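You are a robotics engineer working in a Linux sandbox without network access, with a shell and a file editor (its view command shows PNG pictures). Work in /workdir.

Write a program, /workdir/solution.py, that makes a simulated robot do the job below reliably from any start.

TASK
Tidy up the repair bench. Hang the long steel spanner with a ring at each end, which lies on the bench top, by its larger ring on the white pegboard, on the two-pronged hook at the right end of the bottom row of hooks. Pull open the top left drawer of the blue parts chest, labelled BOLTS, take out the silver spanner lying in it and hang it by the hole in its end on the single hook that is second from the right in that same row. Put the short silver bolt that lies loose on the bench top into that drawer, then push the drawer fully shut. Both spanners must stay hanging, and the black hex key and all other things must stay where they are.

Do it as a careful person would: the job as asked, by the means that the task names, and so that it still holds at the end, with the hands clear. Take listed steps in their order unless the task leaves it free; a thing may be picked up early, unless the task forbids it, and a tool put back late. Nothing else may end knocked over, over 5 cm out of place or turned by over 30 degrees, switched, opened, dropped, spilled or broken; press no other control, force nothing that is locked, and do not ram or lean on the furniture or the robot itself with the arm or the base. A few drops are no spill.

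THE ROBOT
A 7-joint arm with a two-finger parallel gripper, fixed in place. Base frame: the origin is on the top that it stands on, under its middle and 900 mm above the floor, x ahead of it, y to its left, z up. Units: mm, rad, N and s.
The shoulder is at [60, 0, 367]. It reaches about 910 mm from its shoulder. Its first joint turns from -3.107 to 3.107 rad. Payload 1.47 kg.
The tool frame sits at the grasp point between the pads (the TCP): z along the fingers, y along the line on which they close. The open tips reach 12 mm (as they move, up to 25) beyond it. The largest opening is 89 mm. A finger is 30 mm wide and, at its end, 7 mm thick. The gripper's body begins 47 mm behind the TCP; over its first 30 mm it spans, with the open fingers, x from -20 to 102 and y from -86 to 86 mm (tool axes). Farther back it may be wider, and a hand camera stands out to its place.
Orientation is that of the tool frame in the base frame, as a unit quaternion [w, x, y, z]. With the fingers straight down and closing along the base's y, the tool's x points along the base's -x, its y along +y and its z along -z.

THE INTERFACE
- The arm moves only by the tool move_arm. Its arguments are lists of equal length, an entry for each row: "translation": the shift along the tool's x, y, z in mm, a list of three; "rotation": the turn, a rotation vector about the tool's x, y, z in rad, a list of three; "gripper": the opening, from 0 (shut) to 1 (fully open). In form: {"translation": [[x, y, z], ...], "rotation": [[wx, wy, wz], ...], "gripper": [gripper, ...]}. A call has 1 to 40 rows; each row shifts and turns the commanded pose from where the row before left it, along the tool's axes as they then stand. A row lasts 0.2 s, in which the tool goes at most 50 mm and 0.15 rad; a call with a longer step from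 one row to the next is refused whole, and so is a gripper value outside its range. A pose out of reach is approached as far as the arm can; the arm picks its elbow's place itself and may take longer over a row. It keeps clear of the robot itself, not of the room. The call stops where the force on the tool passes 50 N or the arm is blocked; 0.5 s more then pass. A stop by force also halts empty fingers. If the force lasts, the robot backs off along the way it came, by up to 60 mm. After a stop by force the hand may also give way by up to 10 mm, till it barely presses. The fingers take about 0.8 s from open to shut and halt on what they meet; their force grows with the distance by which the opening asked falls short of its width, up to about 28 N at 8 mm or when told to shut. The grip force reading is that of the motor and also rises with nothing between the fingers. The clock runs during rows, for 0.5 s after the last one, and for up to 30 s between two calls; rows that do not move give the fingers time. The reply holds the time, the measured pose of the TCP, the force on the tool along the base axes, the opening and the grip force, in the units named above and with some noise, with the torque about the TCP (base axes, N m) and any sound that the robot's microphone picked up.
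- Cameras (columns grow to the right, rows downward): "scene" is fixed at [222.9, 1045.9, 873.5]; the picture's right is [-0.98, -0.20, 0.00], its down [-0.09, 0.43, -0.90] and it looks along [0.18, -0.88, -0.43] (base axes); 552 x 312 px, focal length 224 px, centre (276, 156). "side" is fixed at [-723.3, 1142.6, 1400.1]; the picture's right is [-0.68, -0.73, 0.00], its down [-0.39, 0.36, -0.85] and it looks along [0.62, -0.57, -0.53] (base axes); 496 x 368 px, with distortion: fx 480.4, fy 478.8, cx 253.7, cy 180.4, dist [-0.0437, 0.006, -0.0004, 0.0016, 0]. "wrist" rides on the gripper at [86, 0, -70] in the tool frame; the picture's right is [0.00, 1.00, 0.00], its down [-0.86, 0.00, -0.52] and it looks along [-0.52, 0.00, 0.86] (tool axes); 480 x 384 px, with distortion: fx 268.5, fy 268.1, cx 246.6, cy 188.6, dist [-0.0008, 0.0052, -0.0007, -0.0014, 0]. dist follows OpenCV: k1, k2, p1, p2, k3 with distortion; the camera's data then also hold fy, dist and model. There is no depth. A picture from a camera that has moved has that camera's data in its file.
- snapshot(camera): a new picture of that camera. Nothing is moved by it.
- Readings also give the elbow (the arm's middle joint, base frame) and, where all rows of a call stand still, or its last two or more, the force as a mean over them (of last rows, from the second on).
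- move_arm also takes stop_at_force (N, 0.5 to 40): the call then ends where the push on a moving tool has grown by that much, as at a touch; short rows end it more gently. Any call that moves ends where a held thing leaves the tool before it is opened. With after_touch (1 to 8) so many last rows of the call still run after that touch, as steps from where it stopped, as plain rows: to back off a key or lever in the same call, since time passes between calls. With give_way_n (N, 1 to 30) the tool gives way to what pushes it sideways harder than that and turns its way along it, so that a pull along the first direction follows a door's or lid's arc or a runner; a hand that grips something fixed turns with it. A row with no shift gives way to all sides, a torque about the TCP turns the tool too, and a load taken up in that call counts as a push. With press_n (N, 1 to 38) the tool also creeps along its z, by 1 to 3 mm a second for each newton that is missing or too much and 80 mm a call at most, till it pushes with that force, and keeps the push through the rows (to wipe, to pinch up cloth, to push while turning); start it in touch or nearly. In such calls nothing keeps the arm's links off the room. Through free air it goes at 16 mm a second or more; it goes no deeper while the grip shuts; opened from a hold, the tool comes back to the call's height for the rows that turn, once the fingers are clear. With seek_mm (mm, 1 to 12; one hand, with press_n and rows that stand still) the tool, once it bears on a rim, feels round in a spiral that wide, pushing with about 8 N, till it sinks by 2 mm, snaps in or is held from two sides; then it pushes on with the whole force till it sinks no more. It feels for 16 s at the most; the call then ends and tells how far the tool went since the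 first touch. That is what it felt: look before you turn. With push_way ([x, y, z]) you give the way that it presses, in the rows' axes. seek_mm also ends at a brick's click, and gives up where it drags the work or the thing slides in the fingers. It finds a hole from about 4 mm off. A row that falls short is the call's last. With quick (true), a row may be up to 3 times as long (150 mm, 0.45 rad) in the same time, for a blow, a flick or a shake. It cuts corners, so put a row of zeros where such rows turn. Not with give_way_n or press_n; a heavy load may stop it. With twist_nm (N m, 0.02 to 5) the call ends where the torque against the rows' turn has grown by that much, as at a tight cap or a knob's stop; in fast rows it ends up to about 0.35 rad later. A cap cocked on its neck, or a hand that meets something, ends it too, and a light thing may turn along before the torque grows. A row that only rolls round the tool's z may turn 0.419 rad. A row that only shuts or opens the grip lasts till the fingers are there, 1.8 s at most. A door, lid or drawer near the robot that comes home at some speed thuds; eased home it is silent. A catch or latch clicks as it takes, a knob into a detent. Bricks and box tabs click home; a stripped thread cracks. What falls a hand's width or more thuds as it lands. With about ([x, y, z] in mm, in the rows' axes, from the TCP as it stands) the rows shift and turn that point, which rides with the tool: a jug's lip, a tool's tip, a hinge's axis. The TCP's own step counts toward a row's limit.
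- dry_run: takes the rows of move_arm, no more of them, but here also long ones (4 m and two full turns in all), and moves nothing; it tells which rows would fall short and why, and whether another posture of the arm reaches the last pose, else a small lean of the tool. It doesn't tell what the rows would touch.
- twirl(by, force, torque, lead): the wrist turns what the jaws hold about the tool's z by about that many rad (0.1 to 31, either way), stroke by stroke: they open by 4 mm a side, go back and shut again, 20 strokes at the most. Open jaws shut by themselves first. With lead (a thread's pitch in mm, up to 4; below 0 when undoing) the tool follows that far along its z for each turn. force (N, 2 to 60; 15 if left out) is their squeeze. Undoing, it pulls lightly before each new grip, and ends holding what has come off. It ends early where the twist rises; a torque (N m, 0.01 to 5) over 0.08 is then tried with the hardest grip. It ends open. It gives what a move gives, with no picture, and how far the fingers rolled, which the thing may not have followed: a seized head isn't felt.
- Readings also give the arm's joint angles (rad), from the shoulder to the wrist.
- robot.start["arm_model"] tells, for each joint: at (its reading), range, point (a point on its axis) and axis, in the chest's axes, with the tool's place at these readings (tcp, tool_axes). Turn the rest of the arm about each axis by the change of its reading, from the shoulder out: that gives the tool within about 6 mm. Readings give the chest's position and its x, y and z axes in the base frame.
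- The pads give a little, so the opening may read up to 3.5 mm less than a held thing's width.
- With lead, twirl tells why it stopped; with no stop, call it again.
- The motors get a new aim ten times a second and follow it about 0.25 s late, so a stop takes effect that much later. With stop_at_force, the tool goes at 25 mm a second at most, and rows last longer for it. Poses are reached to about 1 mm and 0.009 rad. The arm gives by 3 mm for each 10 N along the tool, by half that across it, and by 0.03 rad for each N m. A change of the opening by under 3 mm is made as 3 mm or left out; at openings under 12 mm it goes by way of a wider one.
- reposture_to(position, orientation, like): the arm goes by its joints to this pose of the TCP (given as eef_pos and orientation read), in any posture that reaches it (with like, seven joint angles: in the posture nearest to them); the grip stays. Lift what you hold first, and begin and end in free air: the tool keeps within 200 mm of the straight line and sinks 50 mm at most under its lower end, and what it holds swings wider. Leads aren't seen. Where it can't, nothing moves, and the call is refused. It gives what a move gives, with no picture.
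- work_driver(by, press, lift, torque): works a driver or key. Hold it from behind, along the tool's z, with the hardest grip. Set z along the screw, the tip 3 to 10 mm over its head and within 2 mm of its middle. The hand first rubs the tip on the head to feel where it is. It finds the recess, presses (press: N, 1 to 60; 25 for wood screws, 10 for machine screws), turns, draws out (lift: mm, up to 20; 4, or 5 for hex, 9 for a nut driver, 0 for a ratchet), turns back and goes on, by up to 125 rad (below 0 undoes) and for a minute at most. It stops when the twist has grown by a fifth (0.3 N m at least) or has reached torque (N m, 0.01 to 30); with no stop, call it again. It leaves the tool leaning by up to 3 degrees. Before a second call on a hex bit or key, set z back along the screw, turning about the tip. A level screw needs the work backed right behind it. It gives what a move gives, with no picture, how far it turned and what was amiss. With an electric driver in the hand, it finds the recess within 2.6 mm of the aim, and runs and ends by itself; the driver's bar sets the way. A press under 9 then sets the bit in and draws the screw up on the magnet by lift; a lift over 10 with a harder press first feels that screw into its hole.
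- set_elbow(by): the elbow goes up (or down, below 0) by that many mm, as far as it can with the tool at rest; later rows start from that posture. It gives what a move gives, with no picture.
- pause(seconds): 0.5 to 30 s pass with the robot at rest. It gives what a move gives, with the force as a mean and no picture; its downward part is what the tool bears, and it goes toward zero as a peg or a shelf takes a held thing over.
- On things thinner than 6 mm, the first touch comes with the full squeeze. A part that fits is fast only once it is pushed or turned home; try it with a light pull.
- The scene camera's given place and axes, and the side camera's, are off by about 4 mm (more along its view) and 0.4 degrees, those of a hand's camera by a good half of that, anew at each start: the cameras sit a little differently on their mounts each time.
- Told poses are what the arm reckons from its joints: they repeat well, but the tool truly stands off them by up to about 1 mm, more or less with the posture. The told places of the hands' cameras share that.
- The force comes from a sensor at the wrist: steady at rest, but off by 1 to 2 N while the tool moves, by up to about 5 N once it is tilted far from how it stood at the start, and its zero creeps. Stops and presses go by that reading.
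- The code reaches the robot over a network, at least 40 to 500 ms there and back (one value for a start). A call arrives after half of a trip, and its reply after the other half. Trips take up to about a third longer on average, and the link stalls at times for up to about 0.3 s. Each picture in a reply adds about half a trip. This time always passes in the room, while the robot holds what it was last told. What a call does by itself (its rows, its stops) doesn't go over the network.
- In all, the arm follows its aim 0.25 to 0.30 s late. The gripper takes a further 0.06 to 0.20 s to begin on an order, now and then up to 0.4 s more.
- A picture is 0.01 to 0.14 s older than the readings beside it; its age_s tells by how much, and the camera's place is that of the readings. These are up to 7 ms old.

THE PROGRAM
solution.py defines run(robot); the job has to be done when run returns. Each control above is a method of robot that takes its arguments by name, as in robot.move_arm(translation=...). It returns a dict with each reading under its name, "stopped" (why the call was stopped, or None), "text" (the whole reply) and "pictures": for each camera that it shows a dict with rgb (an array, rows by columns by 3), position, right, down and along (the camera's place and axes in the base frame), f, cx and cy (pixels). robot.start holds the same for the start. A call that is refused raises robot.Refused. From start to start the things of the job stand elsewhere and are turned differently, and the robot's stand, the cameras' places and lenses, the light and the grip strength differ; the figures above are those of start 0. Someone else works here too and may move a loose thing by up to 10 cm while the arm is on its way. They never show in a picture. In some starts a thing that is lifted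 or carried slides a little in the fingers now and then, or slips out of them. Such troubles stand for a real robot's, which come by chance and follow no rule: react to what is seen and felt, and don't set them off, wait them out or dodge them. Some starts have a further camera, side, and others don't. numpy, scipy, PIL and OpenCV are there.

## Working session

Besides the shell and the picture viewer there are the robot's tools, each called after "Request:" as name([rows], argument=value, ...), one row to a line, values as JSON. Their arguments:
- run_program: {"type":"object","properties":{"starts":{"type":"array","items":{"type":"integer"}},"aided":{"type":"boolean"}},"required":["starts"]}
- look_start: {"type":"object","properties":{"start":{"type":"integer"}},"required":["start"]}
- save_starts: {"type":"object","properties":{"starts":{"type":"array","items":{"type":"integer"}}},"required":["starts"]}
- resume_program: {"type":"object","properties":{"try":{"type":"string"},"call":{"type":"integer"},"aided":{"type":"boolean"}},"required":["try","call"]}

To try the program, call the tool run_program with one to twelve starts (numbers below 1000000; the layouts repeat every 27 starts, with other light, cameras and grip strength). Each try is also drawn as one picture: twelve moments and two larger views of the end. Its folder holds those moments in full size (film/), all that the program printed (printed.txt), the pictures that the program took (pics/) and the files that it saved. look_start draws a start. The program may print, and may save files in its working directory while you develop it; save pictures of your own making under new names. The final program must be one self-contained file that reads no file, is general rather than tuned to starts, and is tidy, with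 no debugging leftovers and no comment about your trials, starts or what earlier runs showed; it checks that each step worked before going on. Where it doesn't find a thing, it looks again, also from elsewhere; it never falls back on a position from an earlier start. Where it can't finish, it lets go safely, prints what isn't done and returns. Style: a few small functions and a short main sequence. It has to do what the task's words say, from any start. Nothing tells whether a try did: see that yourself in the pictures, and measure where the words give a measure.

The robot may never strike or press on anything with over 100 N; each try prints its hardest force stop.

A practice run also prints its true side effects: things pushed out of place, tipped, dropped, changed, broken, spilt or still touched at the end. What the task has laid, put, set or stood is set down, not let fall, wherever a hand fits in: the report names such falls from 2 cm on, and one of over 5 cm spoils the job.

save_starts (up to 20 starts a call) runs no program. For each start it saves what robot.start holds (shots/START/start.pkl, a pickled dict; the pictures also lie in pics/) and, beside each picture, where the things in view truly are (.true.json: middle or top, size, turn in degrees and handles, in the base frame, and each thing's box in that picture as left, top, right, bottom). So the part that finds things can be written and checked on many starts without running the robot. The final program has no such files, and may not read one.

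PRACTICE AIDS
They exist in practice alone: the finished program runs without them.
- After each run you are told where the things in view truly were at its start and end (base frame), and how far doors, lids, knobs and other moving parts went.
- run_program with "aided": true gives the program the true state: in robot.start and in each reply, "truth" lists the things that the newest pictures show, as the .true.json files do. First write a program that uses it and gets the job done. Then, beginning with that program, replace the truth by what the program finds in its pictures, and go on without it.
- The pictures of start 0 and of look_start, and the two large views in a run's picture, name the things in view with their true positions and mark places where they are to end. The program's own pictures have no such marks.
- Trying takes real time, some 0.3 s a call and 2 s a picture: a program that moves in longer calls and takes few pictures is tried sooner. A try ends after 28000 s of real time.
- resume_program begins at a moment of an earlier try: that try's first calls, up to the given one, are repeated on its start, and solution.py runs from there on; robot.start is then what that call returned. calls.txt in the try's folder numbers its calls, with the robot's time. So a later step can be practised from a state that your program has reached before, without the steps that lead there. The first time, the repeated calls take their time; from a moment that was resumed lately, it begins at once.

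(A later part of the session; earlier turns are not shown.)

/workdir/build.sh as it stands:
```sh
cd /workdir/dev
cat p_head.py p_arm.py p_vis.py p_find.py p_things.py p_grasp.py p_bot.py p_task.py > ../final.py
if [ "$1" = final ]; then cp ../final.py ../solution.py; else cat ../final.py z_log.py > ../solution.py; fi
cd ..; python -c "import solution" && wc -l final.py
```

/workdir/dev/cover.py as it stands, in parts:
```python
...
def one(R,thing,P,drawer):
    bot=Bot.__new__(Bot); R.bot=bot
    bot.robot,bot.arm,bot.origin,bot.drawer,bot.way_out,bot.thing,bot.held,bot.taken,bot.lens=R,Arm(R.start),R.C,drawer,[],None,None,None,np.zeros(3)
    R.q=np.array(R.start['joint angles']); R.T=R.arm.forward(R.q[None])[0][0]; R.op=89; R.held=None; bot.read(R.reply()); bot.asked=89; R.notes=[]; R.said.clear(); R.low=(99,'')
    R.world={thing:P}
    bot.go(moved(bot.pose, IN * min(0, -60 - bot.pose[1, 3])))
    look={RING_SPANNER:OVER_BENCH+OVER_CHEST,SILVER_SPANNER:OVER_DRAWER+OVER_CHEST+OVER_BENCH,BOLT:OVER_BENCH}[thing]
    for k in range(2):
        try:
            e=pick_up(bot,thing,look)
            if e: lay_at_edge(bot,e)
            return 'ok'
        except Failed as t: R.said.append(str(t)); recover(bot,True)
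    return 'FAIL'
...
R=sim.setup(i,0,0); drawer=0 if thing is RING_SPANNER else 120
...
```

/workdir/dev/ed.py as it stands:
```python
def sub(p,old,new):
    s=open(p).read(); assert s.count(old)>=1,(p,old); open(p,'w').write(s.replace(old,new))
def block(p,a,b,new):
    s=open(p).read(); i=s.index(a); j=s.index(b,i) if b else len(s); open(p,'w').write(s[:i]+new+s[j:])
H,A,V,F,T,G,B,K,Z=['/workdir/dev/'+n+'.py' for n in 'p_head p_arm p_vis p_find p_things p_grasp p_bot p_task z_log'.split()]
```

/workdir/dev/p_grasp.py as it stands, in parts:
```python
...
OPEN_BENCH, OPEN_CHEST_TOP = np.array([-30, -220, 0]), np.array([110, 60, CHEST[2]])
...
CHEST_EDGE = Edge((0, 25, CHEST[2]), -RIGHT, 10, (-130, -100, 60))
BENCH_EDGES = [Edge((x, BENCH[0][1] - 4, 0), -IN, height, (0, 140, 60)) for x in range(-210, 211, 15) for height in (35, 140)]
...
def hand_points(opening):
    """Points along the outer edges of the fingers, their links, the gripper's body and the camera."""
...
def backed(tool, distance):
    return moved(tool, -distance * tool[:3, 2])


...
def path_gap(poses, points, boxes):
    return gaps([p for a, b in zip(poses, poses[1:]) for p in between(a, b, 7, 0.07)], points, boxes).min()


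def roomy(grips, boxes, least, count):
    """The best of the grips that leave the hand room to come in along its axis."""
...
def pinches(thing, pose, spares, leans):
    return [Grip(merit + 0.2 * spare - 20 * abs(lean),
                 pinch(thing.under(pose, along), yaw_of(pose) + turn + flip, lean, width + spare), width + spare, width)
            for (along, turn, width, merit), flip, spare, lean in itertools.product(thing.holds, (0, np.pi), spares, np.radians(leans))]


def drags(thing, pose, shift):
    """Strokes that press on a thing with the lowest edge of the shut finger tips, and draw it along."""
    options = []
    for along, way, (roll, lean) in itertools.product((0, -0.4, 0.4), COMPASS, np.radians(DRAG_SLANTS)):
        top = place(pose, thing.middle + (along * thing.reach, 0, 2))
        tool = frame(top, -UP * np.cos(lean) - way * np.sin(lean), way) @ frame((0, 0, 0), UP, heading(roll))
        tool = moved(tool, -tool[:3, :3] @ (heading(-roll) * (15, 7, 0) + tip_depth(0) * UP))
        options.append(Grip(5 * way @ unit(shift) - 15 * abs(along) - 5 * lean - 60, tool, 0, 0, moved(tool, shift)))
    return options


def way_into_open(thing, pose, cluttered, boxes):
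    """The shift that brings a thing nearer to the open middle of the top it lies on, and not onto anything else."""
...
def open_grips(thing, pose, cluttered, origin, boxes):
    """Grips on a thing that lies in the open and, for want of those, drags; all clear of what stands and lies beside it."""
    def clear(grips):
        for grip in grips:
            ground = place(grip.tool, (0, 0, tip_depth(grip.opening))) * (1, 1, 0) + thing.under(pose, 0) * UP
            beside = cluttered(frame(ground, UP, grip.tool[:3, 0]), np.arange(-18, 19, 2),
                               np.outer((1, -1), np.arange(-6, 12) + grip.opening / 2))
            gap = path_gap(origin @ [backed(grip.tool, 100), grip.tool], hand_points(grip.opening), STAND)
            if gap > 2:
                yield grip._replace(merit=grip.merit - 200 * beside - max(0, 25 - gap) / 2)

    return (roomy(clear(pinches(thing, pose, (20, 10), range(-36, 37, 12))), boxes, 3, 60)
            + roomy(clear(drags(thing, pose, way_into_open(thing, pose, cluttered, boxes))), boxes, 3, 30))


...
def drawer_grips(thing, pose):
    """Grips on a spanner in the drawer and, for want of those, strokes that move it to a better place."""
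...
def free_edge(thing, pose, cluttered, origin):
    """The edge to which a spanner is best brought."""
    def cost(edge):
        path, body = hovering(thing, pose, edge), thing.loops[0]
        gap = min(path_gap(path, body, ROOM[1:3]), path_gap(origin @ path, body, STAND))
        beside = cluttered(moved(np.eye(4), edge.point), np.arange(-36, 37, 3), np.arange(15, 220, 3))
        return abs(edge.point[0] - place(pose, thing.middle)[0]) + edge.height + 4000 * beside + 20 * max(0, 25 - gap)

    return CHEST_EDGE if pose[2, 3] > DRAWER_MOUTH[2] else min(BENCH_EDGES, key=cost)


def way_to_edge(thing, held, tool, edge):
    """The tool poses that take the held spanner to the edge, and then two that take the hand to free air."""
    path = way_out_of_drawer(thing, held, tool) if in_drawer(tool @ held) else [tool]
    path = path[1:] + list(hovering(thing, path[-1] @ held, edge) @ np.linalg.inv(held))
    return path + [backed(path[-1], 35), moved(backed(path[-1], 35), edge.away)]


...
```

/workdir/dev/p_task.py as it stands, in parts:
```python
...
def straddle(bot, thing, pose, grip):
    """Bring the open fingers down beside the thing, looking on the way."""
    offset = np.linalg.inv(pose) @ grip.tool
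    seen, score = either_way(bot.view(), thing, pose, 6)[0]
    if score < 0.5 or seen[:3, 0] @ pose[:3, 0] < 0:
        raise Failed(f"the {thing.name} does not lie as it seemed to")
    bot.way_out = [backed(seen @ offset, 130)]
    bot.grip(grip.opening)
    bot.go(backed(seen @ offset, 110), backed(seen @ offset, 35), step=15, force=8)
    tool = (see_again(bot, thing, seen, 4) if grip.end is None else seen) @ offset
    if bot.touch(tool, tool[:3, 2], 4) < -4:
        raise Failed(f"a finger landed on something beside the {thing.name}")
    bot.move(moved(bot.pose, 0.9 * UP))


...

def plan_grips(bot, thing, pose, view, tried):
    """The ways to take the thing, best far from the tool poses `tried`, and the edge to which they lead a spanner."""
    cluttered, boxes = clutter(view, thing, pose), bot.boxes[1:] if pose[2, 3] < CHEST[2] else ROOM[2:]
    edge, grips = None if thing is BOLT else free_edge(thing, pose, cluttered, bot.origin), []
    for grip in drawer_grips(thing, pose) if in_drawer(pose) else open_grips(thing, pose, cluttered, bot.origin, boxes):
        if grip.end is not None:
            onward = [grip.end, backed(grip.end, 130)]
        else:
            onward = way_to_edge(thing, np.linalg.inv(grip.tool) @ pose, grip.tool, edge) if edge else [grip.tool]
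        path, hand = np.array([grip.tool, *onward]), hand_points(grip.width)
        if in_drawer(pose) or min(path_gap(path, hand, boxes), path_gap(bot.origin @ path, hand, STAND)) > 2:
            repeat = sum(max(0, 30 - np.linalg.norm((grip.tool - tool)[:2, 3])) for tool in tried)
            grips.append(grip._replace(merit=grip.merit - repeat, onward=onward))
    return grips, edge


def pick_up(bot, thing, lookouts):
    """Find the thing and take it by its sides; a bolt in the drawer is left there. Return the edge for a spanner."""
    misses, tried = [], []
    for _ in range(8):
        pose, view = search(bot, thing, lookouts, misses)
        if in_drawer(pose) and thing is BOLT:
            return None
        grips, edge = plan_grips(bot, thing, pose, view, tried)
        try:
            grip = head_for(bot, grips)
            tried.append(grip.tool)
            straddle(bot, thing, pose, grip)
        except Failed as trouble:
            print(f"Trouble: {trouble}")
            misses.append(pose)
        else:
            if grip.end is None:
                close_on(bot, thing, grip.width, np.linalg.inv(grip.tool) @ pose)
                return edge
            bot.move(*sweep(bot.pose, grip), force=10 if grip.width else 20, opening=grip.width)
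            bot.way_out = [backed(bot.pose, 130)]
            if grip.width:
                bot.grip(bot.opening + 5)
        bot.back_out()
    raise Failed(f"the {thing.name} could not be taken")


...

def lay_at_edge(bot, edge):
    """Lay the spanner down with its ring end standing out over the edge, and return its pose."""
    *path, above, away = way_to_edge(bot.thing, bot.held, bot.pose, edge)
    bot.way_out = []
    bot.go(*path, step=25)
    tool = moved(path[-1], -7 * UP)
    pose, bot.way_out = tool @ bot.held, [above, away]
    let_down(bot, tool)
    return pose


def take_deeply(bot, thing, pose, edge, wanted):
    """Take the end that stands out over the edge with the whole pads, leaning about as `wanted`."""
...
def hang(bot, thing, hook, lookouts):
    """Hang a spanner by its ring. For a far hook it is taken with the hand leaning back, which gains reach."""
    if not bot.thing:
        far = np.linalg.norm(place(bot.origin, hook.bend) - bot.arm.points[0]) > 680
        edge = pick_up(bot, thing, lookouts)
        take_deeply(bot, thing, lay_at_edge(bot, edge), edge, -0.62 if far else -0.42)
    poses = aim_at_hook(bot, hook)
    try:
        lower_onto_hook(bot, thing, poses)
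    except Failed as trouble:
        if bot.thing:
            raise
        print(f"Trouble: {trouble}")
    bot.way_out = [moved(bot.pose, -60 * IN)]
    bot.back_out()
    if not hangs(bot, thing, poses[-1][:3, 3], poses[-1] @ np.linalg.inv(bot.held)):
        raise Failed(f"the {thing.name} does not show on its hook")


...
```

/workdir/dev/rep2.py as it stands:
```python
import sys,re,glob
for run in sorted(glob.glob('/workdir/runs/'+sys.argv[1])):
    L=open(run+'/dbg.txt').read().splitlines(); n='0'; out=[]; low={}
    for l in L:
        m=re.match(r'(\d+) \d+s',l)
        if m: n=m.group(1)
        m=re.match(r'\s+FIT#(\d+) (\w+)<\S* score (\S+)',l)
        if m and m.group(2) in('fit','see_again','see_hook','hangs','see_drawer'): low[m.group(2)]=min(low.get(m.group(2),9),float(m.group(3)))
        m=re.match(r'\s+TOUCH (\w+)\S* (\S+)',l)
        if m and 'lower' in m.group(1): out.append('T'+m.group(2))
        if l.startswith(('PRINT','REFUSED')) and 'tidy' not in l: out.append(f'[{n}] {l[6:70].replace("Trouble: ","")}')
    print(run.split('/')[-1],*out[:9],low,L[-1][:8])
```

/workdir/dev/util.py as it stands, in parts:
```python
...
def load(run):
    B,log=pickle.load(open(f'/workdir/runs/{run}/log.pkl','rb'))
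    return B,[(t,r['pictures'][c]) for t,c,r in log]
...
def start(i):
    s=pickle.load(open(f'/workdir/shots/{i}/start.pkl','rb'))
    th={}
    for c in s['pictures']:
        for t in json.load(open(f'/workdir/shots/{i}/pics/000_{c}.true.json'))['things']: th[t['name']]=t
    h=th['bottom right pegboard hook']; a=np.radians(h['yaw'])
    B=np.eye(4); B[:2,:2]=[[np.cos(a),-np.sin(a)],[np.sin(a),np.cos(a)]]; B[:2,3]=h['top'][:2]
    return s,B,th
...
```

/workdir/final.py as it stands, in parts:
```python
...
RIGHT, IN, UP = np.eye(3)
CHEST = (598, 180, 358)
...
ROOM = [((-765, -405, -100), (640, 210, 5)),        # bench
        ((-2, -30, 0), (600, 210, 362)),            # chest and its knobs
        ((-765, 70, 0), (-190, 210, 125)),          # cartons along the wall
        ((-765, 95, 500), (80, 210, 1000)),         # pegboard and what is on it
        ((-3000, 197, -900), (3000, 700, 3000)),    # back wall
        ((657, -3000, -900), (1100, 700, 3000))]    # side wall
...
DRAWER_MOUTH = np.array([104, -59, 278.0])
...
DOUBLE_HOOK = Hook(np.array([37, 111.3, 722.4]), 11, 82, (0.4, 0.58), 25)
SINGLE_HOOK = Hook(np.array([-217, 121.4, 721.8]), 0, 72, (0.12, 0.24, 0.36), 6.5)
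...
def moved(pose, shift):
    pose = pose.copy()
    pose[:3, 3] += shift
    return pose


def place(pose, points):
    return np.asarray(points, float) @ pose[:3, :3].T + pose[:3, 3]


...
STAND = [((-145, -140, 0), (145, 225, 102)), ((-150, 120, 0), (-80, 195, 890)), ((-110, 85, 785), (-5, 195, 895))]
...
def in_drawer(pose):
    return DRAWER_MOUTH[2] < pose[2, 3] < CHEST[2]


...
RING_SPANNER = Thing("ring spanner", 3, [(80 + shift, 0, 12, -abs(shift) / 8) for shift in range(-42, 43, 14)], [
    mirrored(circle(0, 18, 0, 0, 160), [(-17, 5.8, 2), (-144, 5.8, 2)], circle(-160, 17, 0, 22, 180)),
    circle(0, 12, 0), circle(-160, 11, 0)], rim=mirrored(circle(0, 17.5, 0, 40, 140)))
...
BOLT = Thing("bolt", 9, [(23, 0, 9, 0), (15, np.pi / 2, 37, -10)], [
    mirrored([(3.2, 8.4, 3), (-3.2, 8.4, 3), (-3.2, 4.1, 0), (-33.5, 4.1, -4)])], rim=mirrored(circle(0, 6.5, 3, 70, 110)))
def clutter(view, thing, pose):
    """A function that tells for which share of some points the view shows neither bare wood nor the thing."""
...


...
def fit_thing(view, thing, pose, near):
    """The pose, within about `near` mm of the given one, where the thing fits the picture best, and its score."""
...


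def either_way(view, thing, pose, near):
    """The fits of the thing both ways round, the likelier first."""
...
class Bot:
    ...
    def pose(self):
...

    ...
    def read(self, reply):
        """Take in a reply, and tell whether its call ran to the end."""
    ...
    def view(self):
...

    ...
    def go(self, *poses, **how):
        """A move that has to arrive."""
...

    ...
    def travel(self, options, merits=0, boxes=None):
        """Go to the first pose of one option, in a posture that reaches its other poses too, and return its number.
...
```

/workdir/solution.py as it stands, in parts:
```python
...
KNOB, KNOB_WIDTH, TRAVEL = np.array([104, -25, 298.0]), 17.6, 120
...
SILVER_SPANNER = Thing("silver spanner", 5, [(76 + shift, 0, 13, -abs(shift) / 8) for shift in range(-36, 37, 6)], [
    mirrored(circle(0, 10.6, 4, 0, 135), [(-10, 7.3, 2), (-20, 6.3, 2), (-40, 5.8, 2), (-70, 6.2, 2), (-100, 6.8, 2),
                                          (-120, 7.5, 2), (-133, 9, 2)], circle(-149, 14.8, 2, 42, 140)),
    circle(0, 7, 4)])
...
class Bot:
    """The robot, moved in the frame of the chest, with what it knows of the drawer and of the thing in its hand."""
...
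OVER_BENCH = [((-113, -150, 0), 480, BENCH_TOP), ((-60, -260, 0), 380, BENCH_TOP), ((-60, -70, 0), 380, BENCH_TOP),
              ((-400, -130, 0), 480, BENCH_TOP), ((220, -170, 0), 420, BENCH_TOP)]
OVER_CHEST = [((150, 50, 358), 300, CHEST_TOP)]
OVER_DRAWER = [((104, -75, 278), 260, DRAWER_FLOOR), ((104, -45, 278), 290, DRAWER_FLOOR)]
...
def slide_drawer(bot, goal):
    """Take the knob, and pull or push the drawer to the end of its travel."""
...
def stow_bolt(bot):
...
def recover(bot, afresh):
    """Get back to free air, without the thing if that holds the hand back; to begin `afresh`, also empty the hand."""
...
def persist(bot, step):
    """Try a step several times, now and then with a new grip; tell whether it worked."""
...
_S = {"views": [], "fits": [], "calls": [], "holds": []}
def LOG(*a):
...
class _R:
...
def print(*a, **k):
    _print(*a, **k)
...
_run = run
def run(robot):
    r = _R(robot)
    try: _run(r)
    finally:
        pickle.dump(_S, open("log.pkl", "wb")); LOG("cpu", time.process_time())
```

```bash
cd /workdir && python - <<'E'
exec(open('/workdir/dev/ed.py').read())
sub(G,"""    return (roomy(clear(pinches(thing, pose, (20, 10), range(-36, 37, 12))), boxes, 3, 60)
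            + roomy(clear(drags(thing, pose, way_into_open(thing, pose, cluttered, boxes))), boxes, 3, 30))
""","""    grips = [grip for lean in range(-36, 37, 12) for grip in roomy(clear(pinches(thing, pose, (20, 10), [lean])), boxes, 3, 6)]
    return grips + roomy(clear(drags(thing, pose, way_into_open(thing, pose, cluttered, boxes))), boxes, 3, 40)
""")
sub(G,"abs(edge.point[0] - place(pose, thing.middle)[0]) + edge.height","abs(edge.point[0] - OPEN_BENCH[0]) + edge.height")
E
sh build.sh
export OMP_NUM_THREADS=1 OPENBLAS_NUM_THREADS=1
python /tmp/a.py 0 s '[(-66,-23,9),(-66,-90,9),(-50,-150,9),(-114,29,64),(-100,-40,64),(-80,-100,64),(109,-231,29),(186,-62,42)]' > /tmp/c0.txt &
python /tmp/a.py 1 r '[(-247,62,-166),(-147,70,76),(-82,82,-142),(-103,-47,71),(29,-56,-4)]'; wait; cat /tmp/c0.txt
```

```text
1285 final.py
-247 62 -166 pinches 0 hand path ok 0 reach 0 onward 0 | drags 0 0 0 edge ((-30, -404, 0), 140) t 0.8 1.7 0.0
-147 70 76 pinches 4 hand path ok 4 reach 4 onward 0 | drags 18 7 3 edge ((-30, -404, 0), 140) t 0.9 2.3 0.5
-82 82 -142 pinches 42 hand path ok 33 reach 17 onward 0 | drags 22 9 3 edge ((-90, -404, 0), 35) t 1.0 3.2 3.1
-103 -47 71 pinches 42 hand path ok 34 reach 15 onward 5 | drags 40 35 12 edge ((0, -404, 0), 35) t 1.2 4.2 3.5
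29 -56 -4 pinches 0 hand path ok 0 reach 0 onward 0 | drags 31 31 23 edge ((-30, -404, 0), 35) t 0.8 1.8 0.0
-66 -23 9 pinches 40 hand path ok 40 reach 22 onward 0 | drags 40 40 17 edge ((-30, -404, 0), 35) t 1.5 3.9 4.1
-66 -90 9 pinches 42 hand path ok 42 reach 24 onward 0 | drags 40 39 15 edge ((-30, -404, 0), 35) t 1.6 4.3 4.6
-50 -150 9 pinches 42 hand path ok 42 reach 12 onward 0 | drags 40 40 27 edge ((-30, -404, 0), 35) t 1.5 3.7 3.9
-114 29 64 pinches 42 hand path ok 40 reach 13 onward 0 | drags 40 34 13 edge ((-30, -404, 0), 35) t 1.8 5.0 4.4
-100 -40 64 pinches 42 hand path ok 40 reach 20 onward 0 | drags 40 40 16 edge ((-30, -404, 0), 35) t 1.6 3.9 3.6
-80 -100 64 pinches 42 hand path ok 42 reach 24 onward 0 | drags 40 35 11 edge ((-30, -404, 0), 35) t 1.7 4.4 4.7
109 -231 29 pinches 42 hand path ok 42 reach 36 onward 1 | drags 40 38 24 edge ((-30, -404, 0), 35) t 1.3 3.3 4.6
186 -62 42 pinches 24 hand path ok 24 reach 0 onward 0 | drags 26 17 0 edge ((-30, -404, 0), 35) t 1.3 3.1 1.8
```

```bash
cd /workdir && python - <<'E'
exec(open('/workdir/dev/ed.py').read())
block(K,"def plan_grips(","def pick_up(",'''def plan_grips(bot, thing, pose, view, tried):
    """The ways to take the thing, best far from the tool poses `tried`, and the edge to which a spanner is to go."""
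    cluttered, boxes = clutter(view, thing, pose), bot.boxes[1:] if pose[2, 3] < CHEST[2] else ROOM[2:]
    edge = CHEST_EDGE if bot.drawer > 10 or pose[2, 3] > CHEST[2] else free_edge(thing, pose, cluttered, bot.origin)
    grips = []
    for grip in drawer_grips(thing, pose) if in_drawer(pose) else open_grips(thing, pose, cluttered, bot.origin, boxes):
        merit = grip.merit - sum(max(0, 30 - np.linalg.norm((grip.tool - tool)[:2, 3])) for tool in tried)
        if grip.end is None and not in_drawer(pose):
            grips.append(grip._replace(merit=merit - 35))
        if grip.end is not None or thing is not BOLT:
            onward = (way_to_edge(thing, np.linalg.inv(grip.tool) @ pose, grip.tool, edge) if grip.end is None
                      else [grip.end, backed(grip.end, 130)])
            path, hand = np.array([grip.tool, *onward]), hand_points(grip.width)
            if in_drawer(pose) or min(path_gap(path, hand, boxes), path_gap(bot.origin @ path, hand, STAND)) > 2:
                grips.append(grip._replace(merit=merit, onward=onward))
    return grips, edge


''')
sub(K,'''a bolt in the drawer is left there. Return the edge for a spanner."""''','''a bolt in the drawer is left there.

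    Return the edge for a spanner, and whether the arm can go straight on to it.
    """''')
sub(K,"                return edge\n","                return edge, bool(grip.onward)\n")
sub(K,'''def lay_at_edge(bot, edge):
    """Lay the spanner down with its ring end standing out over the edge, and return its pose."""
''','''def lay_at_edge(bot, edge, straight):
    """Lay the spanner down with its ring end standing out over the edge, and return its pose."""
    if not straight:
        first, *rest = way_to_edge(bot.thing, bot.held, bot.pose, edge)[-5:]
        bot.travel([[moved(first, 80 * UP), first, *rest]])
''')
sub(K,"""        edge = pick_up(bot, thing, lookouts)
        take_deeply(bot, thing, lay_at_edge(bot, edge), edge,""","""        edge, straight = pick_up(bot, thing, lookouts)
        take_deeply(bot, thing, lay_at_edge(bot, edge, straight), edge,""")
sub(G,"""    return CHEST_EDGE if pose[2, 3] > DRAWER_MOUTH[2] else min(BENCH_EDGES, key=cost)""","""    return min(BENCH_EDGES, key=cost)""")
sub(G,'''"""The edge to which a spanner is best brought."""''','''"""The place on the bench's edge to which a spanner is best brought."""''')
sub(G,"- 5 * lean - 60, tool","- 5 * lean - 80, tool")
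sub('/workdir/dev/cover.py',"            if e: lay_at_edge(bot,e)\n","""            if thing is not BOLT:
                far=np.linalg.norm(place(bot.origin,(DOUBLE_HOOK if thing is RING_SPANNER else SINGLE_HOOK).bend)-bot.arm.points[0])>680
                take_deeply(bot,thing,lay_at_edge(bot,*e),e[0],-.62 if far else -.42)
                if not e[1]: R.notes.append('indirect')
""")
E
sh build.sh
export OMP_NUM_THREADS=1 OPENBLAS_NUM_THREADS=1
cat > dev/cov2.sh <<'E'
export OMP_NUM_THREADS=1 OPENBLAS_NUM_THREADS=1; cd /workdir
(for a in $1; do python dev/cover.py $(echo $a | tr , ' '); done > /tmp/c0.txt 2>&1) &
(for a in $2; do python dev/cover.py $(echo $a | tr , ' '); done > /tmp/c1.txt 2>&1); wait
cat /tmp/c0.txt /tmp/c1.txt | grep -c ' ok '; cat /tmp/c0.txt /tmp/c1.txt | grep -v ' ok [0-9]*s [0-9]*\( indirectx1\)\?$' | sed 's/the arm found no way/NOWAY/g; s/the [a-z ]* was not found/NOTFOUND/g' | cut -c1-190
E
sh dev/cov2.sh "1,r,25,1" "0,s,20,1"
```

```text
1293 final.py
43
1 r [-247, 62, 0] -166 FAIL 28s 95 NOWAY @travel<head_for<pick_upx4 NOTFOUNDx1 NOWAY @travel<head_for<pick_upx4 NOTFOUNDx1
1 r [45, 118, 358] -155 ok 18s 18 dragx1
0 s [103, -172, 0] 163 ok 58s 15 NOWAYx1 dragx2
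0 s [186, -62, 0] 42 FAIL 87s 22 NOWAY @travel<head_for<pick_upx4 NOTFOUNDx1 NOWAY @travel<head_for<pick_upx4 NOTFOUNDx1
0 s [110, 83, 358] 22 ok 36s 18 NOWAYx1
0 s [-26, -64, 0] -89 ok 49s 15 NOWAYx1 dragx1
0 s [101, -177, 0] -83 ok 33s 18 NOWAYx1
0 s [130, -265, 0] -96 ok 36s 18 NOWAYx1 dragx1
```

```bash
cd /workdir && python - <<'E'
exec(open('/workdir/dev/ed.py').read())
block(K,"def hang(bot","    poses = aim_at_hook",'''def take_spanner(bot, thing, hook, lookouts):
    """Get a firm hold on a spanner. For a far hook the hand leans back more, which gains reach."""
    edge, straight = pick_up(bot, thing, lookouts)
    try:
        pose = lay_at_edge(bot, edge, straight)
    except Failed:
        recover(bot, afresh=True)
        raise
    far = np.linalg.norm(place(bot.origin, hook.bend) - bot.arm.points[0]) > 680
    take_deeply(bot, thing, pose, edge, -0.62 if far else -0.42)


def hang(bot, thing, hook, lookouts):
    if not bot.thing:
        take_spanner(bot, thing, hook, lookouts)
''')
E
sh build.sh
cat > dev/z_resume.py <<'E'

def run(robot):
    S = pickle.load(open(f'/workdir/runs/{RUN}/log.pkl', 'rb'))
    import json
    st = pickle.load(open(f'/workdir/runs/{RUN}/start.pkl', 'rb')) if 'start' not in S and __import__('os').path.exists(f'/workdir/runs/{RUN}/start.pkl') else S.get('start') or pickle.load(open(f'/workdir/shots/{RUN.split("start")[1]}/start.pkl', 'rb'))
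    r = _R(robot); now = robot.start; r.start = st; _S['start'] = st
    bot = Bot(r)
    c = [c for c in S['calls'] if c[0] <= CALL][-1]
    bot.read(c[4]); bot.asked = bot.opening; bot.origin, bot.drawer = c[5], c[6]; r.n = CALL
    if c[7] and bot.opening > 4:
        bot.thing = {t.name: t for t in (RING_SPANNER, SILVER_SPANNER, BOLT)}[c[7]]; bot.held = bot.taken = c[8]; bot.asked = 0
    steps = [lambda: hang(bot, RING_SPANNER, DOUBLE_HOOK, OVER_BENCH + OVER_CHEST), lambda: slide_drawer(bot, TRAVEL),
             lambda: hang(bot, SILVER_SPANNER, SINGLE_HOOK, OVER_DRAWER + OVER_CHEST + OVER_BENCH), lambda: stow_bolt(bot), lambda: slide_drawer(bot, 0)]
    try:
        for k in STEPS: print('step', k, persist(bot, steps[k]))
    finally:
        pickle.dump(_S, open("log.pkl", "wb")); LOG("cpu", time.process_time())
E
python - <<'E'
exec(open('/workdir/dev/ed.py').read())
sub(Z,"    r = _R(robot)\n    try: _run(r)","    r = _R(robot); _S['start'] = robot.start\n    try: _run(r)")
E
cat > dev/mkres.sh <<'E'
cd /workdir; sh build.sh; echo "RUN, CALL, STEPS = '$1', $2, $3" >> solution.py; cat dev/z_resume.py >> solution.py
E
sh dev/mkres.sh 016_start28 38 '[0]'
```

```text
1302 final.py
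1302 final.py
```

Request:
resume_program(try="016_start28", call=38, aided=true)

```text
start 28: the program ran to its end; ended at 328 s after 75 calls; force stops 0; side effects: none; picture: runs/018_start28/film.png
truly, at the start (base frame, mm): 19 mm ring spanner middle [300.0, 79.0, 3.0], turned 0.0 degrees; bottom right pegboard hook top [368.0, 421.0, 723.0], turned 0.0 degrees; bolts drawer middle [435.0, 360.0, 297.0], slid to 0.0 (shut 0.0, open 120.0); spanner middle [436.0, 335.0, 284.0], turned 0.0 degrees; bottom third pegboard hook top [114.0, 428.0, 723.0], turned 0.0 degrees; axle bolt middle [257.0, 264.0, 9.0], turned -26.0 degrees; inner tube box middle [200.0, 429.0, 588.0], turned 0.0 degrees
truly, at the end (base frame, mm): 19 mm ring spanner middle [357.0, 419.0, 634.0], turned 178.0 degrees; bottom right pegboard hook top [368.0, 421.0, 723.0], turned 0.0 degrees; bolts drawer middle [435.0, 360.0, 297.0], slid to 0.0 (shut 0.0, open 120.0); bottom third pegboard hook top [114.0, 428.0, 723.0], turned 0.0 degrees; axle bolt middle [257.0, 264.0, 9.0], turned -26.0 degrees; 13 mm ring spanner middle [368.0, 428.0, 854.0], turned 0.0 degrees; inner tube box middle [200.0, 429.0, 588.0], turned 0.0 degrees; 15 mm ring spanner middle [190.0, 428.0, 848.0], turned 0.0 degrees; brake pads box middle [80.0, 429.0, 558.0], turned 0.0 degrees
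truly, parts that move: bolts drawer slides from 0 (shut) to 120 (open) mm: 0 at the start, 0 to 0 on the way, 0 at the end; caps drawer slides from 0 (shut) to 120 (open) mm: -0 at the start, -0 to -0 on the way, -0 at the end; spokes drawer slides from 0 (shut) to 120 (open) mm: -0 at the start, -0 to -0 on the way, -0 at the end; spacers drawer slides from 0 (shut) to 120 (open) mm: 0 at the start, 0 to 0 on the way, 0 at the end; nuts drawer slides from 0 (shut) to 120 (open) mm: 0 at the start, 0 to 0 on the way, 0 at the end; links drawer slides from 0 (shut) to 120 (open) mm: 0 at the start, 0 to 0 on the way, 0 at the end; pads drawer slides from 0 (shut) to 120 (open) mm: 0 at the start, 0 to 0 on the way, 0 at the end; bearings drawer slides from 0 (shut) to 120 (open) mm: 0 at the start, 0 to 0 on the way, 0 at the end
Trouble: the ring spanner does not lie as it seemed to
Trouble: the ring spanner does not lie as it seemed to
Trouble: the ring spanner does not lie as it seemed to
step 0 True
```

```bash
cd /workdir && grep -v "CAND\|follow<\|bolt\| spanner \[1" runs/018_start28/dbg.txt | cut -c1-150 | head -75
```

```text
   FIT#0 __init__<_i score 1.50 at [-0.1  1.4 -2.1] yaw 0.1 d [-0.1  1.4 -2.1] [0.  0.  0.1]
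39 100s move<follow 6 [-112.9 -184.8  384. ] F [ 0.   0.3 -0.8] op 88.7 0.0  
     truth 19 mm ring spanner [ 29.1 -55.7   3. ] 84 90
   FIT#1 search<pick_up score 0.67 at [108.4 -61.6   3. ] yaw -4.3 d [-0.9  1.2  0. ] [0.  0.  0.6]
   FIT#2 search<pick_up score 0.66 at [-50.6 -49.8   3. ] yaw 175.3 d [1.3 0.8 0. ] [0.  0.  0.2]
41 114s move<follow 11 [  12.5 -193.7  293.8] F [-0.3  0.9 -0.5] op 88.7 0.0  
42 116s move<follow 11 [  28.3 -138.6  135.1] F [-0.2  0.6 -0.2] op 88.7 0.0  
     truth 19 mm ring spanner [ 29.1 -55.7   3. ] 84 90
   FIT#3 straddle<pick_up score 0.75 at [-49.1 -46.2   3. ] yaw 173.5 d [-1.2 -3.7  0. ] [ 0.   0.  -1.7]
   FIT#4 straddle<pick_up score 0.80 at [109.5 -63.5   3. ] yaw -6.1 d [ 1.7 -0.3  0. ] [ 0.   0.  -1.3]
PRINT Trouble: the ring spanner does not lie as it seemed to
44 120s move<follow 6 [  25.  -177.3  230. ] F [-0.3 -0.1 -0.3] op 88.7 0.0  
45 123s move<follow 10 [ -78.1 -149.8  383.9] F [-0.2 -0.1 -0.7] op 88.7 0.0  
     truth 19 mm ring spanner [ 29.1 -55.7   3. ] 84 90
   FIT#5 search<pick_up score 0.65 at [109.6 -64.6   3. ] yaw -5.7 d [ 0.5 -1.7  0. ] [ 0.   0.  -0.8]
   FIT#6 search<pick_up score 0.65 at [-49.7 -48.9   3. ] yaw 174.4 d [ 0.5 -0.2  0. ] [ 0.   0.  -0.7]
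47 136s move<follow 13 [  69.6 -143.2  135.7] F [-0.3  0.9 -0.2] op 88.7 0.1  
     truth 19 mm ring spanner [ 29.1 -55.7   3. ] 84 90
   FIT#7 straddle<pick_up score 0.52 at [108.5 -63.5   3. ] yaw -5.3 d [-1.1  1.   0. ] [0.  0.  0.3]
   FIT#8 straddle<pick_up score 0.50 at [-50.2 -48.6   3. ] yaw 175.2 d [ 1.6 -0.1  0. ] [0.  0.  0.9]
PRINT Trouble: the ring spanner does not lie as it seemed to
49 141s move<follow 13 [ -78.7 -150.   384.3] F [-0.  -0.2 -0.6] op 88.7 0.0  
     truth 19 mm ring spanner [ 29.1 -55.7   3. ] 84 90
   FIT#9 search<pick_up score 0.64 at [109.8 -62.7   3. ] yaw -4.7 d [0.5 0.2 0. ] [0.  0.  0.2]
   FIT#10 search<pick_up score 0.65 at [-49.8 -50.    3. ] yaw 174.8 d [0.5 0.9 0. ] [ 0.   0.  -0.3]
51 156s move<follow 10 [   9.1 -180.5  215.1] F [ 0.   0.1 -0.2] op 88.7 0.1  
     truth 19 mm ring spanner [ 29.1 -55.7   3. ] 84 90
   FIT#11 straddle<pick_up score 0.72 at [-49.3 -47.4   3. ] yaw 174.5 d [-0.3 -2.7  0. ] [ 0.   0.  -0.3]
   FIT#12 straddle<pick_up score 0.78 at [109.5 -64.5   3. ] yaw -6.5 d [1. 0. 0.] [ 0.   0.  -1.3]
PRINT Trouble: the ring spanner does not lie as it seemed to
54 161s move<follow 6 [  11.6 -184.6  216.8] F [0.  0.3 0. ] op 88.7 0.2  
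55 164s move<follow 10 [ -78.  -150.1  384.8] F [-0.3 -0.2 -0.7] op 88.7 0.1  
     truth 19 mm ring spanner [ 29.1 -55.7   3. ] 84 90
   FIT#13 search<pick_up score 0.64 at [108.9 -65.2   3. ] yaw -5.8 d [-0.1 -2.3  0. ] [ 0.   0.  -0.9]
   FIT#14 search<pick_up score 0.65 at [-50.1 -49.3   3. ] yaw 174.8 d [0.9 0.2 0. ] [ 0.   0.  -0.2]
     truth 19 mm ring spanner [ 29.1 -55.7   3. ] 84 90
   FIT#15 straddle<pick_up score 0.72 at [108.7 -64.    3. ] yaw -5.9 d [-0.3  1.2  0. ] [ 0.   0.  -0.1]
   FIT#16 straddle<pick_up score 0.69 at [-50.1 -47.6   3. ] yaw 174.6 d [ 0.9 -1.5  0. ] [0.  0.  0.3]
59 180s grip<straddle 1 [ 106.3 -133.6  115.4] F [-0.3  0.8 -0.4] op 0.0 23.0  
60 184s move<go 9 [ 55.3 -81.   54.7] F [-0.3  0.6 -0.9] op 0.0 23.0  
61 186s move<touch 3 [ 39.5 -66.2  36.3] F [-0.5  0.3 -0.9] op 0.0 22.9  
62 189s move<touch 17 [ 35.2 -61.2  32. ] F [-0.2  0.8 -0.7] op 0.0 22.6  stopped in row 11: the force on the tool changed by as much as was asked; t
   TOUCH straddle<pick_up 1.0
63 190s move<straddle 2 [ 35.7 -62.2  32.1] F [ 0.  1. -1.] op 0.0 22.4  
64 196s move<pick_up 26 [  37.  -131.9   32.2] F [-0.8  3.7  6.2] op 0.0 21.9  
65 202s move<go 7 [ 107.7 -204.7  112.6] F [-0.2  0.9 -0.9] op 0.0 23.3  
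67 206s grip<look_at 1 [ -78.2 -150.   384.1] F [-0.3 -0.4 -0.8] op 88.7 0.0  
     truth 19 mm ring spanner [  29.8 -126.7    3. ] 91 90
   FIT#17 search<pick_up score 0.70 at [ 108.7 -126.7    3. ] yaw 0.9 d [-0.8  1.3  0. ] [0.  0.  0.9]
   FIT#18 search<pick_up score 0.69 at [ -51.2 -129.3    3. ] yaw -179.0 d [1.7 1.3 0. ] [0. 0. 1.]
     truth 19 mm ring spanner [  29.8 -126.7    3. ] 91 90
   FIT#19 straddle<pick_up score 0.74 at [ 109.4 -126.2    3. ] yaw 0.4 d [0.8 0.4 0. ] [ 0.   0.  -0.5]
   FIT#20 straddle<pick_up score 0.71 at [ -50.1 -127.8    3. ] yaw -179.3 d [-0.2 -1.5  0. ] [ 0.   0.  -0.2]
71 222s grip<straddle 1 [  29.1 -128.2  155.6] F [-0.1 -0.3 -0.3] op 32.0 0.1  
72 227s move<go 9 [  29.4 -126.8   60.2] F [ 0.1  0.5 -0.5] op 32.0 0.0  
     truth 19 mm ring spanner [  29.8 -126.7    3. ] 91 90
   FIT#21 see_again<straddle score 0.68 at [ 109.  -125.8    3. ] yaw 0.7 d [-0.5  0.4  0. ] [0.  0.  0.2]
74 230s move<touch 3 [  28.4 -127.    33.2] F [-0.1  0.2 -0.7] op 32.0 0.0  
75 232s move<touch 18 [  28.5 -126.7   24.8] F [-0.3  0.   0.3] op 32.0 0.0  stopped in row 10: the force on the tool changed by as much as was asked;
   TOUCH straddle<pick_up 0.8
76 233s move<straddle 2 [  28.6 -126.8   25.8] F [-0.1 -0.3 -0.2] op 32.0 0.1  
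77 234s grip<close_on 1 [  28.3 -126.8   25.8] F [-0.8 -0.2  0.1] op 12.1 27.9  
78 241s move<go 29 [ -30.6 -384.1   32.8] F [-0.1  0.1 -1.3] op 12.1 27.7  
79 242s move<touch 2 [ -29.5 -385.1   32.1] F [-0.2 -0.1 -1.2] op 12.1 28.3  
80 245s move<touch 17 [ -29.4 -384.9   24.9] F [ 0.2 -0.6  0.3] op 12.1 28.0  stopped in row 10: the force on the tool changed by as much as was asked
   TOUCH let_down<lay_at_edge 0.7
81 246s grip<release 1 [ -29.5 -384.9   25. ] F [-0.  -0.3  0.3] op 24.5 0.0  
82 254s move<go 10 [ -30.5 -245.1  128.1] F [ 0.2 -0.5 -0.2] op 24.5 0.1  
83 258s move<follow 11 [ -35.1 -249.9  122.9] F [-0.3 -0.4 -0.4] op 24.5 0.1  
84 261s move<follow 11 [ -36.5 -253.2  120.4] F [-0.3 -0.6 -0.3] op 24.5 0.1  
85 264s move<follow 11 [ -34.5 -254.7  119.3] F [-0.3  0.  -0.4] op 24.5 0.0  
86 266s move<follow 11 [ -29.8 -254.5  121.6] F [-0.1 -0.3 -0.4] op 24.5 0.1  
87 269s move<go 8 [ -31.3 -395.4   61.3] F [-0.4 -0.5  0. ] op 24.5 0.1  
     truth 19 mm ring spanner [ -29.5 -385.4    2. ] 0 91
   FIT#22 see_again<take_deeply score 0.56 at [ -28.9 -464.2    3. ] yaw -89.9 d [-0.8  1.1  0. ] [0.  0.  0.1]
```

```bash
cd /workdir && python - <<'E'
exec(open('/workdir/dev/ed.py').read())
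sub(K,"""    offset = np.linalg.inv(pose) @ grip.tool
    seen, score = either_way(bot.view(), thing, pose, 6)[0]
""","""    offset, view = np.linalg.inv(pose) @ grip.tool, bot.view()
    seen, score = either_way(view, thing, pose, 6)[0] if grip.end is None else fit_thing(view, thing, pose, 6)
""")
sub('/workdir/dev/rep2.py',"    print(run.split","""    tilt=[l.split()[-1] for l in L if 'truth 19 mm' in l][-1:]
    print(tilt,run.split""")
E
sh build.sh; python dev/rep2.py '01[568]_*' | cut -c1-60
```

```text
1302 final.py
['2'] 015_start0 [26] the ring spanner slipped out of the fi
['3'] 015_start20 {'fit': 0.3, 'see_again': 0.54, 'see_hook'
['3'] 015_start21 [101] the silver spanner caught on the hoo
['3'] 015_start9 {'fit': 0.38, 'see_again': 0.54, 'see_hook'
['90'] 016_start28 [36] the ring spanner slipped out of the 
['1'] 016_start29 [26] the ring spanner does not show where 
['1'] 016_start30 T-1.1 T-1.6 {'fit': 0.37, 'see_again': 0.5
['3'] 016_start31 T-0.8 T-0.2 [124] the hand felt nothing wh
['1'] 016_start32 T-1.0 T-1.5 {'fit': 0.41, 'see_again': 0.5
['2'] 016_start38 T-0.9 T-0.6 [131] the bolt does not lie as
['2'] 016_start39 T0.3 T-0.5 [126] the silver spanner caught
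['0'] 016_start42 T-0.4 [46] the ring spanner caught on the 
['1'] 018_start28 [42] the ring spanner does not lie as it s
```

Request:
run_program(starts=[43,44,45,46,47,48,49,50,51,52,53,54], aided=true)

```text
start 43: the program ran to its end; ended at 417 s after 169 calls; force stops 0; side effects: none; picture: runs/019_start43/film.png
truly, at the start (base frame, mm): 19 mm ring spanner middle [450.0, -29.0, 3.0], turned 180.0 degrees; bottom right pegboard hook top [382.0, -371.0, 723.0], turned -180.0 degrees; bolts drawer middle [315.0, -310.0, 297.0], slid to 0.0 (shut 0.0, open 120.0); spanner middle [314.0, -285.0, 284.0], turned -180.0 degrees; bottom third pegboard hook top [636.0, -378.0, 723.0], turned -180.0 degrees; axle bolt middle [631.0, 47.0, 9.0], turned -91.0 degrees; bolts drawer top [315.0, -290.0, 278.0], turned -180.0 degrees
truly, at the end (base frame, mm): 19 mm ring spanner middle [372.0, -370.0, 634.0], turned 3.0 degrees; bottom right pegboard hook top [382.0, -371.0, 723.0], turned -180.0 degrees; bolts drawer middle [315.0, -310.0, 297.0], slid to -0.0 (shut 0.0, open 120.0); spanner middle [636.0, -363.0, 641.0], turned 90.0 degrees; bottom third pegboard hook top [636.0, -378.0, 723.0], turned -180.0 degrees; axle bolt middle [318.0, -276.0, 289.0], turned -120.0 degrees; caps drawer middle [315.0, -310.0, 207.0], slid to 0.0 (shut 0.0, open 120.0); nuts drawer middle [120.0, -310.0, 297.0], slid to 0.0 (shut 0.0, open 120.0); links drawer middle [120.0, -310.0, 207.0], slid to 0.0 (shut 0.0, open 120.0); spokes drawer middle [315.0, -310.0, 117.0], slid to 0.0 (shut 0.0, open 120.0); pads drawer middle [120.0, -310.0, 117.0], slid to 0.0 (shut 0.0, open 120.0); stem spacer middle [315.0, -280.0, 16.0], turned -72.0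 degrees; spacers drawer middle [315.0, -310.0, 28.0], slid to 0.0 (shut 0.0, open 120.0); stem spacer middle [265.0, -280.0, 16.0], turned -75.0 degrees; stem spacer middle [365.0, -280.0, 16.0], turned -105.0 degrees; inner tube box middle [550.0, -379.0, 588.0], turned -180.0 degrees
truly, parts that move: bolts drawer slides from 0 (shut) to 120 (open) mm: 0 at the start, 0 to 120 on the way, -0 at the end; caps drawer slides from 0 (shut) to 120 (open) mm: 0 at the start, 0 to 0 on the way, 0 at the end; spokes drawer slides from 0 (shut) to 120 (open) mm: 0 at the start, 0 to 0 on the way, 0 at the end; spacers drawer slides from 0 (shut) to 120 (open) mm: 0 at the start, 0 to 0 on the way, 0 at the end; pads drawer slides from 0 (shut) to 120 (open) mm: 0 at the start, 0 to 0 on the way, 0 at the end; links drawer slides from 0 (shut) to 120 (open) mm: 0 at the start, 0 to 0 on the way, 0 at the end; bearings drawer slides from 0 (shut) to 120 (open) mm: 0 at the start, 0 to 0 on the way, 0 at the end; nuts drawer slides from 0 (shut) to 120 (open) mm: 0 at the start, 0 to 0 on the way, 0 at the end
The bench is tidy.

start 44: the program ran to its end; ended at 499 s after 177 calls; force stops 0; side effects: none; picture: runs/019_start44/film.png
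truly, at the start (base frame, mm): 19 mm ring spanner middle [268.0, -156.0, 3.0], turned -45.0 degrees; bottom right pegboard hook top [558.0, 37.0, 723.0], turned -45.0 degrees; bolts drawer middle [562.0, -53.0, 297.0], slid to 0.0 (shut 0.0, open 120.0); bottom third pegboard hook top [383.0, 222.0, 723.0], turned -45.0 degrees; axle bolt middle [294.0, -24.0, 9.0], turned -53.0 degrees; inner tube box middle [445.0, 162.0, 588.0], turned -45.0 degrees; brake pads box middle [360.0, 247.0, 558.0], turned -45.0 degrees; 15 mm ring spanner middle [437.0, 168.0, 848.0], turned -45.0 degrees; 13 mm ring spanner middle [563.0, 42.0, 854.0], turned -45.0 degrees; 10 mm ring spanner middle [222.0, 383.0, 662.0], turned -45.0 degrees
truly, at the end (base frame, mm): 19 mm ring spanner middle [551.0, 44.0, 634.0], turned 133.0 degrees; bottom right pegboard hook top [558.0, 37.0, 723.0], turned -45.0 degrees; bolts drawer middle [562.0, -53.0, 297.0], slid to 0.0 (shut 0.0, open 120.0); spanner middle [369.0, 207.0, 642.0], turned -125.0 degrees; bottom third pegboard hook top [383.0, 222.0, 723.0], turned -45.0 degrees; axle bolt middle [548.0, -65.0, 289.0], turned -106.0 degrees; caps drawer middle [562.0, -53.0, 207.0], slid to 0.0 (shut 0.0, open 120.0); nuts drawer middle [700.0, -191.0, 297.0], slid to 0.0 (shut 0.0, open 120.0); links drawer middle [700.0, -191.0, 207.0], slid to 0.0 (shut 0.0, open 120.0); spokes drawer middle [562.0, -53.0, 117.0], slid to 0.0 (shut 0.0, open 120.0); pads drawer middle [700.0, -191.0, 117.0], slid to 0.0 (shut 0.0, open 120.0); stem spacer middle [541.0, -74.0, 16.0], turned 63.0 degrees; spacers drawer middle [562.0, -53.0, 28.0], slid to 0.0 (shut 0.0, open 120.0); stem spacer middle [506.0, -39.0, 16.0], turned 30.0 degrees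; stem spacer middle [576.0, -110.0, 16.0], turned 60.0 degrees; inner tube box middle [445.0, 162.0, 588.0], turned -45.0 degrees
truly, parts that move: bolts drawer slides from 0 (shut) to 120 (open) mm: 0 at the start, 0 to 120 on the way, 0 at the end; caps drawer slides from 0 (shut) to 120 (open) mm: 0 at the start, 0 to 0 on the way, 0 at the end; spokes drawer slides from 0 (shut) to 120 (open) mm: 0 at the start, 0 to 0 on the way, 0 at the end; nuts drawer slides from 0 (shut) to 120 (open) mm: 0 at the start, 0 to 0 on the way, 0 at the end; spacers drawer slides from 0 (shut) to 120 (open) mm: 0 at the start, 0 to 0 on the way, 0 at the end; links drawer slides from 0 (shut) to 120 (open) mm: 0 at the start, 0 to 0 on the way, 0 at the end; pads drawer slides from 0 (shut) to 120 (open) mm: 0 at the start, 0 to 0 on the way, 0 at the end; bearings drawer slides from 0 (shut) to 120 (open) mm: 0 at the start, 0 to 0 on the way, 0 at the end
Trouble: the ring spanner does not show where it was
The bench is tidy.

start 45: the program ran to its end; ended at 487 s after 173 calls; force stops 0; side effects: none; picture: runs/019_start45/film.png
truly, at the start (base frame, mm): 19 mm ring spanner middle [339.0, 298.0, 3.0], turned -135.0 degrees; bottom right pegboard hook top [532.0, 8.0, 723.0], turned -135.0 degrees; bolts drawer middle [442.0, 4.0, 297.0], slid to 0.0 (shut 0.0, open 120.0); bottom third pegboard hook top [717.0, 182.0, 723.0], turned -135.0 degrees; axle bolt middle [393.0, 448.0, 9.0], turned -139.0 degrees; nuts drawer middle [304.0, -134.0, 297.0], slid to 0.0 (shut 0.0, open 120.0); 13 mm ring spanner middle [537.0, 3.0, 854.0], turned -135.0 degrees; inner tube box middle [657.0, 121.0, 588.0], turned -135.0 degrees; links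 drawer middle [304.0, -134.0, 207.0], slid to 0.0 (shut 0.0, open 120.0); caps drawer middle [442.0, 4.0, 207.0], slid to 0.0 (shut 0.0, open 120.0); washers drawer middle [166.0, -272.0, 297.0], slid to 0.0 (shut 0.0, open 120.0)
truly, at the end (base frame, mm): 19 mm ring spanner middle [522.0, 3.0, 634.0], turned 45.0 degrees; bottom right pegboard hook top [532.0, 8.0, 723.0], turned -135.0 degrees; bolts drawer middle [442.0, 4.0, 297.0], slid to 0.0 (shut 0.0, open 120.0); spanner middle [702.0, 197.0, 642.0], turned 135.0 degrees; bottom third pegboard hook top [717.0, 182.0, 723.0], turned -135.0 degrees; axle bolt middle [422.0, 29.0, 289.0], turned -76.0 degrees; caps drawer middle [442.0, 4.0, 207.0], slid to 0.0 (shut 0.0, open 120.0); nuts drawer middle [304.0, -134.0, 297.0], slid to 0.0 (shut 0.0, open 120.0); links drawer middle [304.0, -134.0, 207.0], slid to 0.0 (shut 0.0, open 120.0); spokes drawer middle [442.0, 4.0, 117.0], slid to 0.0 (shut 0.0, open 120.0); pads drawer middle [304.0, -134.0, 117.0], slid to 0.0 (shut 0.0, open 120.0); stem spacer middle [421.0, 25.0, 16.0], turned -27.0 degrees; spacers drawer middle [442.0, 4.0, 28.0], slid to 0.0 (shut 0.0, open 120.0); stem spacer middle [456.0, 60.0, 16.0], turned -60.0 degrees; stem spacer middle [385.0, -11.0, 16.0], turned -30.0 degrees; inner tube box middle [657.0, 121.0, 588.0], turned -135.0 degrees
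truly, parts that move: bolts drawer slides from 0 (shut) to 120 (open) mm: 0 at the start, 0 to 120 on the way, 0 at the end; nuts drawer slides from 0 (shut) to 120 (open) mm: 0 at the start, 0 to 0 on the way, 0 at the end; links drawer slides from 0 (shut) to 120 (open) mm: 0 at the start, 0 to 0 on the way, 0 at the end; caps drawer slides from 0 (shut) to 120 (open) mm: 0 at the start, 0 to 0 on the way, 0 at the end; washers drawer slides from 0 (shut) to 120 (open) mm: 0 at the start, 0 to 0 on the way, 0 at the end; spokes drawer slides from 0 (shut) to 120 (open) mm: 0 at the start, 0 to 0 on the way, 0 at the end; spacers drawer slides from 0 (shut) to 120 (open) mm: 0 at the start, 0 to 0 on the way, 0 at the end; pads drawer slides from 0 (shut) to 120 (open) mm: 0 at the start, 0 to 0 on the way, 0 at the end
The bench is tidy.

start 46: the program ran to its end; ended at 840 s after 305 calls; force stops 0; side effects: none; picture: runs/019_start46/film.png
truly, at the start (base frame, mm): 19 mm ring spanner middle [268.0, -156.0, 3.0], turned -45.0 degrees; bottom right pegboard hook top [558.0, 37.0, 723.0], turned -45.0 degrees; bolts drawer middle [562.0, -53.0, 297.0], slid to 0.0 (shut 0.0, open 120.0); bottom third pegboard hook top [383.0, 222.0, 723.0], turned -45.0 degrees; axle bolt middle [343.0, -4.0, 9.0], turned 65.0 degrees; inner tube box middle [445.0, 162.0, 588.0], turned -45.0 degrees; brake pads box middle [360.0, 247.0, 558.0], turned -45.0 degrees; 15 mm ring spanner middle [437.0, 168.0, 848.0], turned -45.0 degrees; 13 mm ring spanner middle [563.0, 42.0, 854.0], turned -45.0 degrees; 10 mm ring spanner middle [222.0, 383.0, 662.0], turned -45.0 degrees
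truly, at the end (base frame, mm): 19 mm ring spanner middle [550.0, 44.0, 633.0], turned -43.0 degrees; bottom right pegboard hook top [558.0, 37.0, 723.0], turned -45.0 degrees; bolts drawer middle [562.0, -53.0, 297.0], slid to 0.1 (shut 0.0, open 120.0); spanner middle [369.0, 207.0, 642.0], turned -134.0 degrees; bottom third pegboard hook top [383.0, 222.0, 723.0], turned -45.0 degrees; axle bolt middle [542.0, -70.0, 289.0], turned -136.0 degrees; caps drawer middle [562.0, -53.0, 207.0], slid to 0.0 (shut 0.0, open 120.0); nuts drawer middle [700.0, -191.0, 297.0], slid to 0.0 (shut 0.0, open 120.0); links drawer middle [700.0, -191.0, 207.0], slid to 0.0 (shut 0.0, open 120.0); spokes drawer middle [562.0, -53.0, 117.0], slid to 0.0 (shut 0.0, open 120.0); pads drawer middle [700.0, -191.0, 117.0], slid to 0.0 (shut 0.0, open 120.0); stem spacer middle [541.0, -74.0, 16.0], turned 63.0 degrees; spacers drawer middle [562.0, -53.0, 28.0], slid to 0.0 (shut 0.0, open 120.0); stem spacer middle [506.0, -39.0, 16.0], turned 30.0 degrees; inner tube box middle [445.0, 162.0, 588.0], turned -45.0 degrees; stem spacer middle [576.0, -110.0, 16.0], turned 60.0 degrees
truly, parts that move: bolts drawer slides from 0 (shut) to 120 (open) mm: 0 at the start, 0 to 120 on the way, 0.1 at the end; caps drawer slides from 0 (shut) to 120 (open) mm: 0 at the start, 0 to 0 on the way, 0 at the end; spokes drawer slides from 0 (shut) to 120 (open) mm: 0 at the start, 0 to 0 on the way, 0 at the end; nuts drawer slides from 0 (shut) to 120 (open) mm: 0 at the start, 0 to 0 on the way, 0 at the end; spacers drawer slides from 0 (shut) to 120 (open) mm: 0 at the start, 0 to 0 on the way, 0 at the end; links drawer slides from 0 (shut) to 120 (open) mm: 0 at the start, 0 to 0 on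 the way, 0 at the end; pads drawer slides from 0 (shut) to 120 (open) mm: 0 at the start, 0 to 0 on the way, 0 at the end; bearings drawer slides from 0 (shut) to 120 (open) mm: 0 at the start, 0 to 0 on the way, 0 at the end
Trouble: the ring spanner slipped out of the fingers
Trouble: the ring spanner slipped out of the fingers
Trouble: the hand felt nothing where it should
Trouble: the ring spanner slipped out of the fingers
Trouble: the silver spanner slipped out of the fingers
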